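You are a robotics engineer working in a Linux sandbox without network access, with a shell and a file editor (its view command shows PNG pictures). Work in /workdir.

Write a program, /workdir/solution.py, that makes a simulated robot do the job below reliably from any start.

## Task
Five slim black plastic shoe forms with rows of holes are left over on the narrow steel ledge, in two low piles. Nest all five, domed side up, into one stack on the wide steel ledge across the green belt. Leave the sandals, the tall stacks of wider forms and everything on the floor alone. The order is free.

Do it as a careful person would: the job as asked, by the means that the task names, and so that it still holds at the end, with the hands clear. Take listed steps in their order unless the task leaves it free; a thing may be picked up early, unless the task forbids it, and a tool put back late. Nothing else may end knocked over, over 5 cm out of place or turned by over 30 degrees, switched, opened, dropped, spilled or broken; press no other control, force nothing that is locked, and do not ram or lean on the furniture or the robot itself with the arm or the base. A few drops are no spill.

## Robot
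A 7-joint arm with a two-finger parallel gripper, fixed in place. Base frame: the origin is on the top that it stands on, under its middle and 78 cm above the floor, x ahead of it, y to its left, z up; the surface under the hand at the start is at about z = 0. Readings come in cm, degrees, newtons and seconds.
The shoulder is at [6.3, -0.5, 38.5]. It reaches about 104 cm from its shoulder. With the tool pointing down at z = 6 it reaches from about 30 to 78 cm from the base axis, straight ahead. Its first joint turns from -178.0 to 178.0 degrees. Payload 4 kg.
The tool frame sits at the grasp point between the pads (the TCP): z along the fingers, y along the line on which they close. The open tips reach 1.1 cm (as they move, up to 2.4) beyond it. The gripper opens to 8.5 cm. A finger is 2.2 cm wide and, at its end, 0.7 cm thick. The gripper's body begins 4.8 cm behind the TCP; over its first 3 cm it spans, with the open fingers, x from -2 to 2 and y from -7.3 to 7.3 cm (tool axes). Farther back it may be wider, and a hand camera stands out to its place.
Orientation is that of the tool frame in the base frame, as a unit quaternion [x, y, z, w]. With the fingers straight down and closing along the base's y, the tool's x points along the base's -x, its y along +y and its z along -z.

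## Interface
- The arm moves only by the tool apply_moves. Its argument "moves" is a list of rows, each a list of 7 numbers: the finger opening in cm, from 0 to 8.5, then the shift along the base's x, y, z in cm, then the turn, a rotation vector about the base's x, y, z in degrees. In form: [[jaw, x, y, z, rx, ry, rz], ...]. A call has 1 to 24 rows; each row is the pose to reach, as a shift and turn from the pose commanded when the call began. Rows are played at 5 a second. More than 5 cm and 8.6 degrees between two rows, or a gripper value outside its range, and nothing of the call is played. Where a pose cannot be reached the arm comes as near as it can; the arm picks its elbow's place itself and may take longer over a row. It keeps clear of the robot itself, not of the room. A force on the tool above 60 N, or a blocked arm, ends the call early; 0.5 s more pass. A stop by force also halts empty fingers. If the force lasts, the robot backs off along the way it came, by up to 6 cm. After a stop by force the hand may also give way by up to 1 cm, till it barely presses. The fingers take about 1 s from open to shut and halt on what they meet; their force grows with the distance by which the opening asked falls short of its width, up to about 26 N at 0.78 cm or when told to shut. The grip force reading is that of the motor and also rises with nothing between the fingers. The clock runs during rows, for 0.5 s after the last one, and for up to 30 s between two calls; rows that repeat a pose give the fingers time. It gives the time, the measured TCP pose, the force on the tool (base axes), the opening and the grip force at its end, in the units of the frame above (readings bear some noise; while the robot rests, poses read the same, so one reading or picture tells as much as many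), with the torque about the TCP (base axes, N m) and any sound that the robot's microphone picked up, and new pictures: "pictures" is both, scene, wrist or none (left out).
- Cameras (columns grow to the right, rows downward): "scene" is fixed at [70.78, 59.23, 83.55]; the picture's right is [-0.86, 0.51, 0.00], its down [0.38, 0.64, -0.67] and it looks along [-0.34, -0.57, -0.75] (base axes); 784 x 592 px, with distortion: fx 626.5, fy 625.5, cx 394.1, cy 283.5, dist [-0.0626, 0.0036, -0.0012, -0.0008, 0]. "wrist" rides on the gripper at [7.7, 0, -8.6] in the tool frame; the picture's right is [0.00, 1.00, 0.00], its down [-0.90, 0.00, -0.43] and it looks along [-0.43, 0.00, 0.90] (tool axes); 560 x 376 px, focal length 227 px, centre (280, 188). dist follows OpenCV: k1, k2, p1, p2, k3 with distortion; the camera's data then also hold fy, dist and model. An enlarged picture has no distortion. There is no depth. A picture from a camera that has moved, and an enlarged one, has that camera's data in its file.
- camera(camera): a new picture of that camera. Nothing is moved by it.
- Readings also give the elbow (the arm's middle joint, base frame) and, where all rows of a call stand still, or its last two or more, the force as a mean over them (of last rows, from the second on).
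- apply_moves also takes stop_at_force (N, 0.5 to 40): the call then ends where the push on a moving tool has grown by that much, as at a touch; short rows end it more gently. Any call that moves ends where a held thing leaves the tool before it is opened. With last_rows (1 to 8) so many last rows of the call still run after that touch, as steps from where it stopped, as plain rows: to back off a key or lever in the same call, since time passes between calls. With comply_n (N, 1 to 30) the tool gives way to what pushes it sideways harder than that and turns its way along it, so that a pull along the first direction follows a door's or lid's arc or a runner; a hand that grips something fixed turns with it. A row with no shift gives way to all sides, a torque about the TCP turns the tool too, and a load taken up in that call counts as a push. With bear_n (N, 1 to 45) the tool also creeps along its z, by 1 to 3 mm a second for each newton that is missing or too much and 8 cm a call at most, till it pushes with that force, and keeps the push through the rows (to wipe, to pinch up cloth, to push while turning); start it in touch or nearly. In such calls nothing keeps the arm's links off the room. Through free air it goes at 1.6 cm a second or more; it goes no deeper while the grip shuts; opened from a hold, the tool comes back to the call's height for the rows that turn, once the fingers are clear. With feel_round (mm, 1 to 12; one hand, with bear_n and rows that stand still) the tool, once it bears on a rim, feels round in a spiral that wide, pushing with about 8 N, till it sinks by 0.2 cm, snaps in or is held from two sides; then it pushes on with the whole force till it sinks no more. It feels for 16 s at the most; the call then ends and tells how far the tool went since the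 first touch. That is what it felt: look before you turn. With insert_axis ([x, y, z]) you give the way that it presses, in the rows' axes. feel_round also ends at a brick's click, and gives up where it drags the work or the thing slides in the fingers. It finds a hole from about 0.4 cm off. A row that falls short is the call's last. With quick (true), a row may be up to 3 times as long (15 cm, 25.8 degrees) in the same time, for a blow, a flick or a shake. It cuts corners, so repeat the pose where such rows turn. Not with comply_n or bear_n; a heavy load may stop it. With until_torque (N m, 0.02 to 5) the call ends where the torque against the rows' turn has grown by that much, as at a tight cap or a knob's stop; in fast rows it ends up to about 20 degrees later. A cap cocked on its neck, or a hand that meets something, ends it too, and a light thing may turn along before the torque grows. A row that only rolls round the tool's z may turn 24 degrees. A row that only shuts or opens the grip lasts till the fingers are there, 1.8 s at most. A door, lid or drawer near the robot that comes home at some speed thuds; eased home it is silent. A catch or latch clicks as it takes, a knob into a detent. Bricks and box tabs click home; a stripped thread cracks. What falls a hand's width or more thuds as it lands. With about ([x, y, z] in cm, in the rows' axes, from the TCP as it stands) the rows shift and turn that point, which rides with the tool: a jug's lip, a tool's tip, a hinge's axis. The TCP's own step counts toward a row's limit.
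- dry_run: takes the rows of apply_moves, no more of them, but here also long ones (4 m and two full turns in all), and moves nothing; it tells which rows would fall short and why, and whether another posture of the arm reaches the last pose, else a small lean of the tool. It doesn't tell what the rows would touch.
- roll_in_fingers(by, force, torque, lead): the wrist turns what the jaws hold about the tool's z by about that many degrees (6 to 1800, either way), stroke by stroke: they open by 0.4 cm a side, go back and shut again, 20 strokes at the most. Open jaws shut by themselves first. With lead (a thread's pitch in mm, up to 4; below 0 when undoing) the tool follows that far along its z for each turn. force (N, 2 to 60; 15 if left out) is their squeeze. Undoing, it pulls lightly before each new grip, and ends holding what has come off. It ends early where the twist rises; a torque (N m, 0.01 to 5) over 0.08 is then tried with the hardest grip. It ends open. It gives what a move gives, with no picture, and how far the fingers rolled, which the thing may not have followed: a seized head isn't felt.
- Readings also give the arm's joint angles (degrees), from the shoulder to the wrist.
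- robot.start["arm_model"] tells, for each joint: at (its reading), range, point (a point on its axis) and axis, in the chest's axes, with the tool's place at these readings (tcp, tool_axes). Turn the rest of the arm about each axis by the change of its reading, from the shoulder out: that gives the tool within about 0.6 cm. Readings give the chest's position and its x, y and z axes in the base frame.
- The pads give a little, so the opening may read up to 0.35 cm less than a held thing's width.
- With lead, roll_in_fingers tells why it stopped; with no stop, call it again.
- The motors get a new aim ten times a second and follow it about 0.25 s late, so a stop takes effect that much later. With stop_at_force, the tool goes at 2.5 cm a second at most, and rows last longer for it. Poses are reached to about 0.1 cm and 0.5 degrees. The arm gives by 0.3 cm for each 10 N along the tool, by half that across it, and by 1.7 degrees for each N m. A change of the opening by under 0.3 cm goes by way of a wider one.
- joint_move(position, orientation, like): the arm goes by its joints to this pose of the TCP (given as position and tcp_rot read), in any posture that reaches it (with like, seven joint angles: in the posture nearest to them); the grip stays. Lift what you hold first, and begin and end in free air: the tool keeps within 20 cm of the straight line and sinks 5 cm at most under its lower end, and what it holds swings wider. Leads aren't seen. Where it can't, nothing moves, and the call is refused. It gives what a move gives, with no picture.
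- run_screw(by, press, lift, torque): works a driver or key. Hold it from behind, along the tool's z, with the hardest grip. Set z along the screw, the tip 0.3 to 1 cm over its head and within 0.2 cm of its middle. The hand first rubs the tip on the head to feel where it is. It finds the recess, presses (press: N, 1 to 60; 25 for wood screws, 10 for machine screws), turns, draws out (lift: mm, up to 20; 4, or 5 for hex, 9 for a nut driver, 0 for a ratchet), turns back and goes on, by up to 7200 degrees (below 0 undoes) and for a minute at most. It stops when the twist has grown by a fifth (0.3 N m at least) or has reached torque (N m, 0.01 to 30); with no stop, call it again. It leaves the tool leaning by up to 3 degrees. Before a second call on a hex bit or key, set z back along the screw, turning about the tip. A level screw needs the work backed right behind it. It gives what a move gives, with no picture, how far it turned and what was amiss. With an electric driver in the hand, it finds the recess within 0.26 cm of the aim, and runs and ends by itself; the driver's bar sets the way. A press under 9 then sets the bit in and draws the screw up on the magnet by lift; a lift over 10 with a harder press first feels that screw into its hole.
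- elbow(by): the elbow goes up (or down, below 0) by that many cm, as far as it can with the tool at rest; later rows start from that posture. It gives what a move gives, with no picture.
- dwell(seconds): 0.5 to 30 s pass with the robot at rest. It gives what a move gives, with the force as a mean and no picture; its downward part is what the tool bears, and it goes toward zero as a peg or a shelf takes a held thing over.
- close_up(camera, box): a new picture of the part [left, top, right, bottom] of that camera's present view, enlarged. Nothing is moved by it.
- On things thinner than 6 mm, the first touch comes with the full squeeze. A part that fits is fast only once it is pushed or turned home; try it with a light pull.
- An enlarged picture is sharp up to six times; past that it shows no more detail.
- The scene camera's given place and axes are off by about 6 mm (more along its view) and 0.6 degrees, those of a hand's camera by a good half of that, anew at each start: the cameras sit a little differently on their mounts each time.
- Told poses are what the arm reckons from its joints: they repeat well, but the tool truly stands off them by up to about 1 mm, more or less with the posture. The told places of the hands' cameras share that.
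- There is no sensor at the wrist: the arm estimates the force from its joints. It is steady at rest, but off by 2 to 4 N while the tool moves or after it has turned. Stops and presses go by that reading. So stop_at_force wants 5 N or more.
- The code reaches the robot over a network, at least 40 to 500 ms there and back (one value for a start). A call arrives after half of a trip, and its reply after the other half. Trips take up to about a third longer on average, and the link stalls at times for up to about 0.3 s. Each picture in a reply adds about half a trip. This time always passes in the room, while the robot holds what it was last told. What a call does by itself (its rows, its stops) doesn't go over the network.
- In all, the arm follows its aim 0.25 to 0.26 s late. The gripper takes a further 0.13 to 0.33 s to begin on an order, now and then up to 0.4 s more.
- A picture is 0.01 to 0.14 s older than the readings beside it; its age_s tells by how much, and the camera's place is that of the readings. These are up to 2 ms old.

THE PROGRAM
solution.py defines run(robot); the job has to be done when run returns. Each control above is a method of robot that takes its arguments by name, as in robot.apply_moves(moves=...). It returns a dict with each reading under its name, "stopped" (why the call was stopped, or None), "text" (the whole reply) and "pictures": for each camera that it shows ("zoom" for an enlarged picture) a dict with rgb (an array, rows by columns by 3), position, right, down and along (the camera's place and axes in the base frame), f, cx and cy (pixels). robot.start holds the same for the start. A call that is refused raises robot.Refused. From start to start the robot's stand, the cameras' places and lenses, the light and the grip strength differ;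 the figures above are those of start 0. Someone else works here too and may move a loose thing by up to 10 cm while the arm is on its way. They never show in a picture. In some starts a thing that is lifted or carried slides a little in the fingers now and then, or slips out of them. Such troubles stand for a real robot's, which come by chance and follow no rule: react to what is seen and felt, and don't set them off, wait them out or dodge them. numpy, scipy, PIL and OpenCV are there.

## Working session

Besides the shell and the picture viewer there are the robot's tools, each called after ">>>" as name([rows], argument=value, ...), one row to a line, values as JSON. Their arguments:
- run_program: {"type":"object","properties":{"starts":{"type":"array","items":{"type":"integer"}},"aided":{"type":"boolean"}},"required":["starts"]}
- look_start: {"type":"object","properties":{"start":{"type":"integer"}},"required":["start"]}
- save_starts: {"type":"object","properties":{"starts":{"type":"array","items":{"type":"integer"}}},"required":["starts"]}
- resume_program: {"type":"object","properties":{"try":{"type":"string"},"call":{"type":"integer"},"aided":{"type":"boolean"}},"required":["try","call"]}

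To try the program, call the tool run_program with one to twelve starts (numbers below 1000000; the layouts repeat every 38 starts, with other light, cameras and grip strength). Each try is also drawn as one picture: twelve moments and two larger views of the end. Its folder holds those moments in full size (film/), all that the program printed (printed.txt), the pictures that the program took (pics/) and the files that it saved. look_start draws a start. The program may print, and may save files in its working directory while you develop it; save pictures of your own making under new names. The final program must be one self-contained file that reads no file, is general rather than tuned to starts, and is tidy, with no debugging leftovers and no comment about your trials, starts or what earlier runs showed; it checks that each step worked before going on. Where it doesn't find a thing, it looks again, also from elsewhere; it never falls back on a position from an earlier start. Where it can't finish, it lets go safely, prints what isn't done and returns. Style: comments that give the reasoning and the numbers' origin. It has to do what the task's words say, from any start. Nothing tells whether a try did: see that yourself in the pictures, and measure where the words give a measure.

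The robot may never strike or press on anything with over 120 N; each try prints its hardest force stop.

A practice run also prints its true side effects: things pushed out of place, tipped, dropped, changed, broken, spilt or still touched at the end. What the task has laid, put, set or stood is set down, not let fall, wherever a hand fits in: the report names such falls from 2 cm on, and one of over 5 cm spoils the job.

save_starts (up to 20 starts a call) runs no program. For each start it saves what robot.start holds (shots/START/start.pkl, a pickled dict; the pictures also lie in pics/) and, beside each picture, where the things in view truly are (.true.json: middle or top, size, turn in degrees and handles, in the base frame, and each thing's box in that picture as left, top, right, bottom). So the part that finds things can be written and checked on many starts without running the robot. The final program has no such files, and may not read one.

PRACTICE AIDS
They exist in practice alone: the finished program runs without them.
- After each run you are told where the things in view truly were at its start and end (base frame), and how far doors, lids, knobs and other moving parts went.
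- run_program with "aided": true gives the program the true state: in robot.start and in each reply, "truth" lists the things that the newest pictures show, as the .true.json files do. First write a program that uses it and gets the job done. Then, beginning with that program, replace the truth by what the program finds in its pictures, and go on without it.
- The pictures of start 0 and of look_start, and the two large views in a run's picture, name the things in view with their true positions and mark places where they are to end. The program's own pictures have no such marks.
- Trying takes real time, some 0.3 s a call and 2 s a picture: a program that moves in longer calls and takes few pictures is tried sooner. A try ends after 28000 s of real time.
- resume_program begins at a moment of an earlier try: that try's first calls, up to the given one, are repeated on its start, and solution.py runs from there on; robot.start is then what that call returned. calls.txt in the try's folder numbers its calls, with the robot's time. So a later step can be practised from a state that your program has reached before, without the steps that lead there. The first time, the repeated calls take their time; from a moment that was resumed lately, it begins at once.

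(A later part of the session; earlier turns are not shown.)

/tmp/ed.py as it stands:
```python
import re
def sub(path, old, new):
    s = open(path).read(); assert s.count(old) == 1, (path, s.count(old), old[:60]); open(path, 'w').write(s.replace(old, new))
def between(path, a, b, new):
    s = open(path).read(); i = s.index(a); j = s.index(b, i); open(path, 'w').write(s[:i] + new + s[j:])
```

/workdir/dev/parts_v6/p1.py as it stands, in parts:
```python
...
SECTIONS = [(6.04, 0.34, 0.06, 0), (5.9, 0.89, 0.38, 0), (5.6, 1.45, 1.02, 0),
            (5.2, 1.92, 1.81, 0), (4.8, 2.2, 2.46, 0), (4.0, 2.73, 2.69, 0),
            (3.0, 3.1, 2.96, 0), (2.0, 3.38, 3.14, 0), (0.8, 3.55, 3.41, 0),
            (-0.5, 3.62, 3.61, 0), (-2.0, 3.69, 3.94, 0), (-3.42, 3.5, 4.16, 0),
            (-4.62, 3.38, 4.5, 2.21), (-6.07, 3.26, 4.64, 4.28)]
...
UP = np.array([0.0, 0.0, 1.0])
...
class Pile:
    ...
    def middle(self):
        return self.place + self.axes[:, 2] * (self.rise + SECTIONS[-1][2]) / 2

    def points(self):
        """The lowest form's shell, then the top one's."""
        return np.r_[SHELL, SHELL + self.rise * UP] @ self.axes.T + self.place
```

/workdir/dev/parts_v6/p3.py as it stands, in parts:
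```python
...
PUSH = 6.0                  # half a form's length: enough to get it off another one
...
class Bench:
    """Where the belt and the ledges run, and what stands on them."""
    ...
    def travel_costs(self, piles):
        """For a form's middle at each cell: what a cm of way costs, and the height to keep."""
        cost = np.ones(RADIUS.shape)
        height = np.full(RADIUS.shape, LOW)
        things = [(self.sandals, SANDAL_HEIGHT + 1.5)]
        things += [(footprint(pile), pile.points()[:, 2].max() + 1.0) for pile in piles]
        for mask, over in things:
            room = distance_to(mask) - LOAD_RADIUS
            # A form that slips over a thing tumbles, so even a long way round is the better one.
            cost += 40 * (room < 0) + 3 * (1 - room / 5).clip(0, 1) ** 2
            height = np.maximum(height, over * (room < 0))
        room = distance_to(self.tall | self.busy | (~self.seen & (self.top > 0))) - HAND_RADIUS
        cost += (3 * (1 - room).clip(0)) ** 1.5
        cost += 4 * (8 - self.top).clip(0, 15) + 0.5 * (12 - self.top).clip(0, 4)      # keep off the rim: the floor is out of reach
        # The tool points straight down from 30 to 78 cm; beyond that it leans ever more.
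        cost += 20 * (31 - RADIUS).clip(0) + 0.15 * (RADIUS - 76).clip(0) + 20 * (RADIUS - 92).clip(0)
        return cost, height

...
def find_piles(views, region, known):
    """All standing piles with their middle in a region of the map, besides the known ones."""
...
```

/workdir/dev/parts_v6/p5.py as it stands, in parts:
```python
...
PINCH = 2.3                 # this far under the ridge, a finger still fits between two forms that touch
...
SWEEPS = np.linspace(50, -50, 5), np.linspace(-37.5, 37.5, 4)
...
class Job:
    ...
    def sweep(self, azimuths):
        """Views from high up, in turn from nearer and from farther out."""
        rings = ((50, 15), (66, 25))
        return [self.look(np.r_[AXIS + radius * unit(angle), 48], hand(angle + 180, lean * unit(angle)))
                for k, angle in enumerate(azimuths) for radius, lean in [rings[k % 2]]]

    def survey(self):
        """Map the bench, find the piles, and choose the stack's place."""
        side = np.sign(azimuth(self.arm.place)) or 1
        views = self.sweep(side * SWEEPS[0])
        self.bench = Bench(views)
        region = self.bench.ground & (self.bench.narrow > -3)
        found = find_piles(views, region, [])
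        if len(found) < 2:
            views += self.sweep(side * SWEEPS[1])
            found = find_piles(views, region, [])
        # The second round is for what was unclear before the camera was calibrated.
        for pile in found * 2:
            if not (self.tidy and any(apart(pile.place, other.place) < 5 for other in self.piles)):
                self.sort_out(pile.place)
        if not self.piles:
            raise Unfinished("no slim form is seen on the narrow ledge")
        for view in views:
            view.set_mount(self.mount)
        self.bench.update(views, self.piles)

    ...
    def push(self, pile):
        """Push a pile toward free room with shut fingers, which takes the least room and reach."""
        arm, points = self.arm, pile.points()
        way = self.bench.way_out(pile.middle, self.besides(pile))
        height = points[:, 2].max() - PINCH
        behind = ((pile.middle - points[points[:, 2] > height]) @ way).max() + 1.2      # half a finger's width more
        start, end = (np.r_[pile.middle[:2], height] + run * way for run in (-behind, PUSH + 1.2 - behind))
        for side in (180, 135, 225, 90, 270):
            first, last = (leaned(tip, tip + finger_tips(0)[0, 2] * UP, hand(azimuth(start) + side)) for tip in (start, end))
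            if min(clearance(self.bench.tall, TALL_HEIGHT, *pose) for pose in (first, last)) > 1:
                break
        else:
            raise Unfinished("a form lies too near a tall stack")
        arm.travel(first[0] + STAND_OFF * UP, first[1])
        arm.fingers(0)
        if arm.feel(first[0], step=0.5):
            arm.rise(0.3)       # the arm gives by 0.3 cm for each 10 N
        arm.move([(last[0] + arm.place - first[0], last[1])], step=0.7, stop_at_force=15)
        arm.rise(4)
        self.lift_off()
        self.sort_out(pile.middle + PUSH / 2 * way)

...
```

```bash
cd /workdir/dev; cp -r parts parts_v7; cat > /tmp/e2.py <<'E'
exec(open('/tmp/ed.py').read())
p1, p2, p3, p4, p5 = (f'/workdir/dev/parts/p{k}.py' for k in (1, 2, 3, 4, 5))
between(p5, '        height = points[:, 2].max() - PINCH', '        for side in (180', '''        # The tips go in low, just behind the first wall in their way; in a form on its back that may be the far one.
        height = max(pile.middle[2] - 1, 0.7)
        along, aside = ((points - pile.middle) @ np.array([way, np.cross(UP, way)]).T).T
        wall = along[(abs(aside) < 1.6) & (points[:, 2] > height)].min(initial=SECTIONS[0][0])
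        start, end = (np.r_[pile.middle[:2], height] + run * way for run in (wall - 1.3, wall + PUSH))
''')
sub(p3, 'cost += 40 * (room < 0) + 3', 'cost += 6 * over * (room < 0) + 3')
between(p5, '        views = self.sweep(side * SWEEPS[0])', '        # The second round is', '''        views, found = [], []
        for azimuths in SWEEPS:
            if len(found) < 2:
                views += self.sweep(side * azimuths)
                with suppress(Unfinished):      # a belt that isn't seen yet may show in the second sweep
                    self.bench = Bench(views)
                    found = find_piles(views, self.bench.ground & (self.bench.narrow > -3), [])
''')
E
python3 /tmp/e2.py; ./build.sh final; awk 'length>120{print FILENAME": "FNR": "length}' parts/p[1-5].py | wc -l; cat parts/p5.py
```

```text
1291 /workdir/solution.py
5
# ---------------------------------------------------------------- the job

# The grip, in the form's frame: at its widest part, with the finger tips just under its rim.
# Lower forms stay behind then, and the pads press on the rim, not on the sloping wall.
GRIP = np.array([0, -1.8, 1.3])
RIM_WIDTH = 7.4
ASTRIDE = 2.5               # at this opening the finger tips sit on both sides of a dome's ridge
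PINCH = 2.3                 # this far under the ridge, a finger still fits between two forms that touch
STAND_OFF = 9.5             # this far back from a grip, the open tips are higher than a sandal
# The azimuths of a first look over the bench, and those of a second one from between them.
SWEEPS = np.linspace(50, -50, 5), np.linspace(-37.5, 37.5, 4)
PATIENCE = 6                # tries at one place: two each of gripping, pinching and pushing
BACK_HEIGHT = 3.75          # of the rim at the grip, when a form lies on its back
TOE = 7.8                   # from the grip to the tip of the toe
# To turn a form over, the hand leans first with the camera under it, which leaves that 2 cm
# over the bench, and then the other way. That is 105 degrees; the form's tipping point is at 96.
LEANS = 45, -60


def finger_tips(opening):
    """The tips' inner corners in the tool frame; they reach 1.1 cm when open and 2.4 cm when shut."""
    return np.array(tool_box((-1.1, 1.1), (-opening / 2, opening / 2), (2.4 - 1.3 * (opening / OPEN) ** 2,)))


def grip_pose(pile):
    """The tool pose that takes a pile's top form by its rim: the fingers close across it, and come
    from as nearly above as the arm's reach allows. None if that would be over 35 degrees off, or
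    if the form leans by over 20 degrees, where the hand's wide side would meet the bench."""
    if pile.axes[2, 2] < np.cos(np.radians(20)):
        return None
    place = pile.place + pile.axes @ (GRIP + pile.rise * UP)
    choices = pile.axes @ hand(90) @ rotation(np.arange(-55, 56)[:, None] * [0, 1, 0])
    for axes in sorted(choices[choices[:, 2, 2] < -np.cos(np.radians(35))], key=lambda axes: axes[2, 2]):
        raised = place - UP * min((place + finger_tips(RIM_WIDTH) @ axes.T)[:, 2].min(), 0)
        if in_reach(raised, axes) and in_reach(raised - STAND_OFF * axes[:, 2], axes):
            return raised, axes
    return None


def pinch_pose(pile):
    """The tool pose that pinches whatever side of a pile's top form is up, and the form's width there."""
    x = np.linspace(-RIM_WIDTH / 2, RIM_WIDTH / 2, 75)
    section = np.c_[x, np.full_like(x, GRIP[1]), dome_height(x, GRIP[1]) + pile.rise] @ pile.axes.T + pile.place
    axes = leaned(section.mean(axis=0), section.mean(axis=0), hand(pile.heading))[1]
    points = section @ axes
    depth = points[:, 2].min() + PINCH
    left, *_, right = sorted(points[points[:, 2] < depth], key=lambda point: point[1])
    width = right[1] - left[1]
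    return axes @ np.r_[(left + right)[:2] / 2, depth - finger_tips(width)[0, 2]], axes, width


def dome_pose(pile):
    """The tool pose with the finger tips on the middle of a pile's dome."""
    top = np.r_[pile.middle[:2], pile.points()[:, 2].max() - 1.1]      # the ridge is that much lower than at the rear
    return leaned(top, top + finger_tips(ASTRIDE)[0, 2] * UP, hand(pile.heading))


def pose_with(held, form):
    """The tool pose that puts a held form (given in the tool frame) at a pose."""
    axes = form.axes @ held.axes.T
    return form.place - axes @ held.place, axes


class Job:
    def __init__(self, robot):
        self.arm = Arm(robot)
        self.mount, self.calibrated = np.zeros(6), False
        self.piles = []         # all forms that are known and not in the hand
        self.bench = None
        self.tries = []         # where the hand has tried in vain since it last nested a form
        self.doubts = 0         # how often in a row a picture spoke against nesting

    # ------------------------------------------------------------ what is where

    def swap(self, old, new):
        self.piles = self.besides(old) + ([new] if new else [])
        return new

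    def besides(self, pile):
        return [other for other in self.piles if other is not pile]

    @property
    def stack(self):
        return max(filter(self.bench.suits_stack, self.piles), default=None,
                   key=lambda pile: (pile.count, self.bench.wide[cell_of(pile.place)]))

    @property
    def done(self):
        return len(self.piles) == 1 and not self.missing and self.bench.wide[cell_of(self.piles[0].points())].min() > 0

    @property
    def missing(self):
        return FORMS - sum(pile.count for pile in self.piles)

    @property
    def tidy(self):
        return all(pile.stands for pile in self.piles)

    @property
    def rim_held(self):
        # A form that has slid down is held by its narrower dome; the pads give by up to 0.35 cm.
        return self.arm.holding and self.arm.width > RIM_WIDTH - 0.5

    def tries_at(self, pile):
        return sum(apart(pile.middle, place) < 4 for place in self.tries)

    def grippable(self, pile):
        """Whether the open hand reaches a pile's rim and fits round it."""
        pose = grip_pose(pile)
        if pose is None:
            return False
        for other in self.besides(pile):
            # The room that the open fingers sweep on their way down, with 0.3 cm to spare.
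            x, y, z = ((other.points() - pose[0]) @ pose[1]).T
            if ((abs(x) < 2) & (z < 1.4) & (abs(y) > 4) & (abs(y) < np.interp(z, [-2.5, 1.1], [7.5, 5.5]))).any():
                return False
        return min(clearance(self.bench.sandals, SANDAL_HEIGHT, *pose), clearance(self.bench.tall, TALL_HEIGHT, *pose)) > 1

    def pinchable(self, pile):
        """A pinch stays above sandals and other forms, but both fingers have to be about level."""
        place, axes, _ = pinch_pose(pile)
        return (abs(axes[2, 1]) < np.sin(np.radians(15)) and axes[2, 2] < -np.cos(np.radians(35))
                and clearance(self.bench.tall, TALL_HEIGHT, place, axes) > 1)

    def in_hand(self, held):
        return Pile(self.arm.place + self.arm.axes @ held.place, self.arm.axes @ held.axes)

    # ------------------------------------------------------------ looking

    def look(self, place, axes):
        self.arm.travel(place, axes, picture=True)
        return View(self.arm.reply, self.mount)

    def look_at(self, target, distance, side=180, slant=10):
        """Look at a place with the camera that far from it and slanting by that much, toward
        the bearing that is side degrees round from the outward one."""
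        target = np.r_[target[:2], 2.0]
        heading = azimuth(target) + side
        axes = hand(heading, (slant - CAMERA_TILT) * unit(heading))
        sight = np.r_[np.sin(np.radians(slant)) * unit(heading), -np.cos(np.radians(slant))]
        place, axes = leaned(target, target - distance * sight - axes @ CAMERA, axes)
        place[2] = max(place[2], HIGH - 2)
        return self.look(*leaned(place, place, axes))

    def look_round(self, target):
        """Three views of a place: slanting from its right, from above, and slanting from its left."""
        return [self.look_at(target, 32, side, slant) for side, slant in ((90, 40), (180, 10), (270, 40))]

    def sweep(self, azimuths):
        """Views from high up, in turn from nearer and from farther out."""
        rings = ((50, 15), (66, 25))
        return [self.look(np.r_[AXIS + radius * unit(angle), 48], hand(angle + 180, lean * unit(angle)))
                for k, angle in enumerate(azimuths) for radius, lean in [rings[k % 2]]]

    def survey(self):
        """Map the bench, find the piles, and choose the stack's place."""
        side = np.sign(azimuth(self.arm.place)) or 1
        views, found = [], []
        for azimuths in SWEEPS:
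            if len(found) < 2:
                views += self.sweep(side * azimuths)
                with suppress(Unfinished):      # a belt that isn't seen yet may show in the second sweep
                    self.bench = Bench(views)
                    found = find_piles(views, self.bench.ground & (self.bench.narrow > -3), [])
        # The second round is for what was unclear before the camera was calibrated.
        for pile in found * 2:
            if not (self.tidy and any(apart(pile.place, other.place) < 5 for other in self.piles)):
                self.sort_out(pile.place)
        if not self.piles:
            raise Unfinished("no slim form is seen on the narrow ledge")
        for view in views:
            view.set_mount(self.mount)
        self.bench.update(views, self.piles)

    def calibrate(self, views, pile):
        """One pile seen from three sides tells how the camera sits on its mount."""
        mount = np.zeros(6)
        pile = count_by_sight(views, fit(views, count_by_sight(views, pile), UNCOUNTED, mount=mount))
        pile = fit(views, pile, STANDING, mount=mount, reach=0.6)
        # All three views have to agree, or the pile was hidden or moved between them.
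        if support(pile, views=3) > NEAT:
            self.mount, self.calibrated = mount, True
        for view in views:
            view.set_mount(self.mount)

    def sort_out(self, place):
        """Find out anew what lies round a place."""
        views = self.look_round(place)
        old = [pile for pile in self.piles if apart(pile.place, place) < 14]
        self.piles = [pile for pile in self.piles if pile not in old]
        region = (np.linalg.norm(CELLS[..., :2] - place[:2], axis=-1) < 18) & self.bench.ground
        # The newest picture comes first, in case something was moved meanwhile.
        guesses = find_piles(views[::-1], region, self.piles) + old
        for guess in guesses:
            if not self.calibrated:
                self.calibrate(views, guess)
            pile = count_by_sight(views, Pile.standing(guess.middle, guess.heading))
            if support(pile) > NEAT and all(apart(pile.place, other.place) > 5 for other in self.piles):
                self.piles.append(pile)
        spots = [guess.middle * [1, 1, 0] for guess in guesses if all(apart(guess.place, pile.place) > 2 for pile in self.piles)]
        for spot in spots + sorted(dark_spots(views[1], region), key=lambda spot: apart(spot, place))[:4]:
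            if self.missing > 0:
                self.piles += explain(views, spot, self.piles)

    def account_for_all(self):
        """The forms don't add up. Count the piles by touch, then look over the bench from two sets
        of places, and at last closely at each dark thing near where the hand was at work."""
        last, spots = self.arm.place, []
        for pile in list(self.piles):
            if pile in self.piles and not self.count_by_touch(pile):
                self.sort_out(pile.place)
        open_ground = self.bench.ground & (distance_to(self.bench.sandals) > 1) & (distance_to(self.bench.busy) > 2)
        for azimuths in SWEEPS:
            if self.missing > 0:
                views = self.sweep(azimuths)
                spots += [spot for view in views for spot in dark_spots(view, open_ground) if apart(spot, last) < 30]
                for pile in find_piles(views, self.bench.ground, self.piles):
                    self.sort_out(pile.place)
        tried = []
        for spot in sorted(spots, key=lambda spot: apart(spot, last)):
            if self.missing > 0 and all(apart(spot, other) > 10 for other in tried):
                tried.append(spot)
                self.sort_out(spot)

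    def close_look(self, pile, freedom):
        """Look at a pile from just over it, till it is where the hand expects it.
        Returns it as seen, or None if it isn't there."""
        others = self.besides(pile)
        for _ in range(4):
            place, axes = dome_pose(pile)
            view = self.look(place - 5 * axes[:, 2], axes)
            seen = fit([view], pile, STANDING, others)
            if support(seen) < SURE:
                seen = find_standing(view, pile.place, 12, pile.count, freedom)
                if support(seen) < SURE or any(apart(seen.place, other.place) < 5 for other in others):
                    return None
            if self.swap(pile, seen).offset_from(pile) < 0.7:
                return seen
            pile = seen
        return None

    # ------------------------------------------------------------ handling

    def touch(self, pile):
        """Rest the finger tips astride a pile's dome. Returns the pile with the rise that their
        height tells, or None if they meet nothing."""
        arm = self.arm
        place, axes = dome_pose(pile)
        arm.fingers(ASTRIDE)
        arm.move([(place + (FORMS * PITCH - pile.rise) * UP, axes)])
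        if not arm.feel(place - ((place + finger_tips(ASTRIDE) @ axes.T)[:, 2].min() - 0.4) * UP):
            return None
        x, y, z = ((arm.place + finger_tips(ASTRIDE) @ arm.axes.T - pile.place) @ pile.axes).T
        return Pile(pile.place, pile.axes, (z - dome_height(x, y)).min())

    def lift_off(self):
        """Take the hand up and away from what it touches, and only then open it wide."""
        arm = self.arm
        arm.move([(arm.place - 5 * arm.axes[:, 2], arm.axes)])
        arm.fingers(OPEN)

    def count_by_touch(self, pile):
        """A pile's height tells its count more surely than any picture. Returns it counted and
        seen once more, or None."""
        pile = self.close_look(pile, UNCOUNTED)
        # Far out the hand leans so much that it would shove the pile toward the bench's rim.
        if pile is None or self.arm.axes[2, 2] > -np.cos(np.radians(25)):
            return pile
        felt = self.touch(pile)
        self.lift_off()
        if felt is None or felt.count > FORMS:
            return None
        return self.close_look(self.swap(pile, pile.with_count(felt.count)), STANDING)

    def push(self, pile):
        """Push a pile toward free room with shut fingers, which takes the least room and reach."""
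        arm, points = self.arm, pile.points()
        way = self.bench.way_out(pile.middle, self.besides(pile))
        # The tips go in low, just behind the first wall in their way; in a form on its back that may be the far one.
        height = max(pile.middle[2] - 1, 0.7)
        along, aside = ((points - pile.middle) @ np.array([way, np.cross(UP, way)]).T).T
        wall = along[(abs(aside) < 1.6) & (points[:, 2] > height)].min(initial=SECTIONS[0][0])
        start, end = (np.r_[pile.middle[:2], height] + run * way for run in (wall - 1.3, wall + PUSH))
        for side in (180, 135, 225, 90, 270):
            first, last = (leaned(tip, tip + finger_tips(0)[0, 2] * UP, hand(azimuth(start) + side)) for tip in (start, end))
            if min(clearance(self.bench.tall, TALL_HEIGHT, *pose) for pose in (first, last)) > 1:
                break
        else:
            raise Unfinished("a form lies too near a tall stack")
        arm.travel(first[0] + STAND_OFF * UP, first[1])
        arm.fingers(0)
        if arm.feel(first[0], step=0.5):
            arm.rise(0.3)       # the arm gives by 0.3 cm for each 10 N
        arm.move([(last[0] + arm.place - first[0], last[1])], step=0.7, stop_at_force=15)
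        arm.rise(4)
        self.lift_off()
        self.sort_out(pile.middle + PUSH / 2 * way)

    def taken_from(self, pile, form):
        """Note that a pile's top form is in the fingers, which centre it. Returns its pose in the tool frame."""
        self.swap(pile, pile.with_count(pile.count - 1) if pile.count > 1 else None)
        return Pile((form.place - self.arm.place) @ self.arm.axes * [1, 0, 1], self.arm.axes.T @ form.axes)

    def pinch(self, pile):
        """Pinch a pile's top form. It may turn in the fingers, so this returns the pose of an
        upright form that hangs as low, or None."""
        arm = self.arm
        place, axes, width = pinch_pose(pile)
        arm.travel(place - STAND_OFF * axes[:, 2], axes)
        arm.fingers(min(width + 1.3, OPEN))
        if arm.feel(place, step=0.5):
            if np.linalg.norm(arm.place - place) > PINCH - 0.8:
                return None
            arm.rise(0.35)
        arm.fingers(max(width - SQUEEZE, 0))
        if not arm.holding:
            return None
        lowest = pile.points()[len(SHELL):, 2].min()
        return self.taken_from(pile, Pile.standing(pile.middle, pile.heading).shifted(lowest * UP))

    def pick(self, pile):
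        """Grip a pile's top form. Returns its pose in the tool frame, or None."""
        arm = self.arm
        place, axes = grip_pose(pile)
        arm.travel(place - STAND_OFF * axes[:, 2], axes)
        # Beside a form that lies askew the tips may come to rest on the one below, and grip it higher up.
        slack = 0.5 if pile.stands else 1.6
        if arm.feel(place, step=0.5):
            if np.linalg.norm(arm.place - place) > slack:
                return None
            arm.rise(0.35)      # open tips reach 0.35 cm less far than gripping ones
        elif pile.count == 1 and pile.stands:
            arm.feel(place - 1.4 * UP, step=0.15)       # the belt lies lower than the ledges
            arm.rise(0.35)
        arm.fingers(RIM_WIDTH - SQUEEZE)
        if not -slack < arm.width - RIM_WIDTH < 0.4:
            return None
        return self.taken_from(pile, pile.shifted(pile.rise * pile.axes[:, 2]))

    def carry(self, held, goal):
        """Carry the held form to over a goal. On the way its toe points at the arm, so that it
        can be gripped again wherever it may come to lie."""
        arm, start = self.arm, self.in_hand(held)
        way = self.bench.route(start.place, goal.place, self.piles)
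        first = arm.reply["joint angles"][6]
        first += wrap(start.heading - azimuth(start.place) - 180 - first)
        last = wrap(goal.heading - azimuth(goal.place) - 180)
        run = np.linspace(0, 1, len(way))
        turning = min(25 / len(way), 0.5)       # each of the two turns takes 25 cm of the way
        sides = first * (1 - run / turning).clip(0) + last * (1 - (1 - run) / turning).clip(0)
        poses = [(arm.place + UP * max(way[0, 2] - start.points()[:, 2].min(), 0), arm.axes)]
        for k in [*range(2, len(way) - 1, 2), len(way) - 1]:
            form = Pile.standing(way[k], azimuth(way[k]) + 180 + sides[k]).shifted(way[k, 2] * UP)
            place, axes = leaned(form.place, *pose_with(held, form))
            lowest = (place + held.points() @ axes.T)[:, 2].min()
            poses.append((place + UP * (way[k, 2] - lowest), axes))
        return arm.move(poses, step=3)

    def turn_over(self, goal):
        """Turn a form that the hand has just set down on its back. Grip it anew from behind, swing it
        over its toe, and lay it down on its rim: with the toe on the bench it pivots between the pads."""
        arm, ahead = self.arm, goal.axes[:, 1]

        def leaning(angle, grip):
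            # The rim lies near the tips, so that the form's rear passes the gripper's body.
            axes = hand(goal.heading, angle * ahead[:2])
            return grip - 0.5 * axes[:, 2], axes

        grip = np.r_[arm.place[:2], BACK_HEIGHT]
        arm.fingers(OPEN)
        if not arm.move([leaning(LEANS[0], grip)], stop_at_force=2 * TOUCH):
            return
        arm.fingers(RIM_WIDTH - SQUEEZE)
        grip = grip * [1, 1, 0] + (TOE + 1.5) * UP
        if not (self.rim_held and arm.move([leaning(lean, grip) for lean in LEANS])):
            return
        arm.raise_elbow()
        if self.lower():
            grip = arm.place + 0.5 * arm.axes[:, 2]
            toe = grip * [1, 1, 0] - np.sqrt(max(TOE ** 2 - grip[2] ** 2, 0)) * ahead
            arc = [toe + np.sqrt(TOE ** 2 - z ** 2) * ahead + z * UP for z in np.linspace(min(grip[2], TOE), 2, 10)]
            arm.move([leaning(LEANS[1], point) for point in arc], stop_at_force=20)

    def lined_up(self, held, stack):
        """Whether the last picture shows the held form and the stack's toe where they should be."""
        view, expected = View(self.arm.reply, self.mount), self.in_hand(held)
        form = fit([view], expected, HELD, [stack], reach=1.0)
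        seen = fit([view], stack, HELD * (STANDING > 0), [expected], reach=1.0)
        fine = (support(form) > 0.7 and form.offset_from(expected) < 0.9
                and support(seen, least=14) > 0.7 and apart(seen.place, stack.place) < 0.8)
        # After two fresh grips in vain it is the picture that is poor; the result is checked anyway.
        self.doubts = 0 if fine else self.doubts + 1
        return fine or self.doubts > 2

    def nest(self, held, stack):
        """Bring the held form over the stack from its toe, open rear first: that way it passes
        2 cm over its seat and needn't be lifted over the dome. Tells whether it bears on the stack."""
        arm = self.arm

        def over(ahead, height=2):
            return pose_with(held, stack.shifted(stack.axes @ [0, ahead, stack.rise + PITCH + height]))

        # 10 cm ahead the two rims don't overlap yet, and the camera sees both.
        if self.rim_held and arm.move([over(AHEAD), over(10)], step=2, picture=True):
            if self.rim_held and self.lined_up(held, stack):
                # Just past the middle, the inside of its toe guides it down and closes up the play.
                if arm.move([over(-0.3)], step=2):
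                    arm.feel(over(-0.3, 0)[0])
                return arm.holding
            arm.move([over(AHEAD)], step=2)
        return False

    def lower(self):
        """Lower the held form till it bears on something. Tells whether it is still held."""
        self.arm.feel(self.arm.place * [1, 1, 0])
        return self.arm.holding

    def let_go(self):
        """Set down whatever is still held, and clear the hand without sweeping anything aside."""
        arm = self.arm
        if arm.holding:
            self.lower()
        arm.fingers(min(arm.width + 1.5, OPEN))
        self.lift_off()

    def set_aside(self, pile):
        """Take a form that can't be gripped by its rim to a bare place, and there turn it over if need be."""
        held = self.pinch(pile)
        if held:
            on_back = pile.on_back and self.rim_held
            choose = self.bench.turning_place if on_back else self.bench.bare_place
            goal = choose(self.arm.place, self.piles)
            if self.carry(held, goal) and self.lower() and on_back:
                self.turn_over(goal)
        self.let_go()
        self.sort_out(self.arm.place)

    def deliver(self, held, goal, stack):
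        """Set the held form down on the stack or, without one, at the goal, and see what came of it."""
        arm = self.arm
        if self.carry(held, goal) and (self.nest(held, stack) if stack else self.lower()):
            arm.fingers(OPEN)
            self.lift_off()
            grown = self.swap(stack, stack.with_count(stack.count + 1) if stack else goal)
            seen = self.count_by_touch(grown)
            if seen and support(seen) > NEAT and seen.count == grown.count and self.calibrated:
                self.tries = []
                return
        else:
            self.let_go()
        self.sort_out(arm.place)

    def move_one(self, pile, goal, stack):
        """Take a pile's top form to the goal or, failing that, bring it to where the next try can."""
        # Things may have been moved: see the place where the way crosses the belt, and the pile's.
        way = self.bench.route(pile.place, goal.place, self.besides(pile))
        crossing = way[np.argmax(self.bench.belt[cell_of(way)])]
        views = [self.look_at(place, 45, slant=0) for place in (crossing, pile.place)]
        self.arm.raise_elbow()
        before, tries = pile, self.tries_at(pile)
        self.tries.append(pile.middle)
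        if pile.stands and tries < 2:
            pile = self.count_by_touch(pile)
            if pile is None:
                return self.sort_out(before.place)
        self.bench.update(views, self.piles + [before], slant=0.6)
        if tries >= 2 or not self.grippable(pile):
            return self.set_aside(pile) if tries % 2 == 0 and self.pinchable(pile) else self.push(pile)
        held = self.pick(pile)
        if held is None:
            self.let_go()
            return self.sort_out(pile.place)
        self.tries.pop()
        if self.bench.room(self.piles)[cell_of(goal.place)] < LOAD_RADIUS:      # something lies in front of the stack
            goal, stack = self.bench.bare_place(self.arm.place, self.piles + [goal]), None
        self.deliver(held, goal, stack)

    def next_move(self, loose):
        """Which loose pile to take from, where to carry the form, and the stack that it goes on from there."""
        stack = self.stack
        if stack:
            goal = Pile(stack.place + AHEAD * stack.axes[:, 1], stack.axes)
        else:
            goal = self.bench.bare_place(loose[0].place, [pile for pile in self.piles if pile.count > 1], for_stack=True)
        total = self.bench.ways_from(goal.place, self.piles)[0]
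        # What lies askew may cover a pile, so it comes first; what is hemmed in may get free by itself.
        return min(loose, key=lambda pile: (self.tries_at(pile) // 4, pile.stands, not self.grippable(pile),
                                            total[cell_of(pile.place)])), goal, stack

    def work(self):
        self.survey()
        unfound = 0
        for _ in range(12 * FORMS):
            # A form that lies askew hides what is under it, so it is cleared away before any count.
            if self.missing not in (0, unfound) and self.tidy:
                self.account_for_all()
                unfound = self.missing
            loose = [pile for pile in self.besides(self.stack) if self.tries_at(pile) < PATIENCE]
            if self.done or not loose:
                break
            pile, goal, stack = self.next_move(loose)
            try:
                self.move_one(pile, goal, stack)
            except Unfinished as reason:
                print("A try was broken off:", reason)
                self.tries.append(pile.middle)
                self.let_go()
        if not self.done:
            raise Unfinished(f"{self.stack.count if self.stack else 0} of {FORMS} forms are nested on the wide ledge, "
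                             f"and {max(self.missing, 0)} can't be found")


def run(robot):
    job = Job(robot)
    try:
        job.work()
        print("Done: five forms are nested on the wide ledge.")
    except Unfinished as reason:
        print("Not done:", reason)
    with suppress(Unfinished):
        job.let_go()
```

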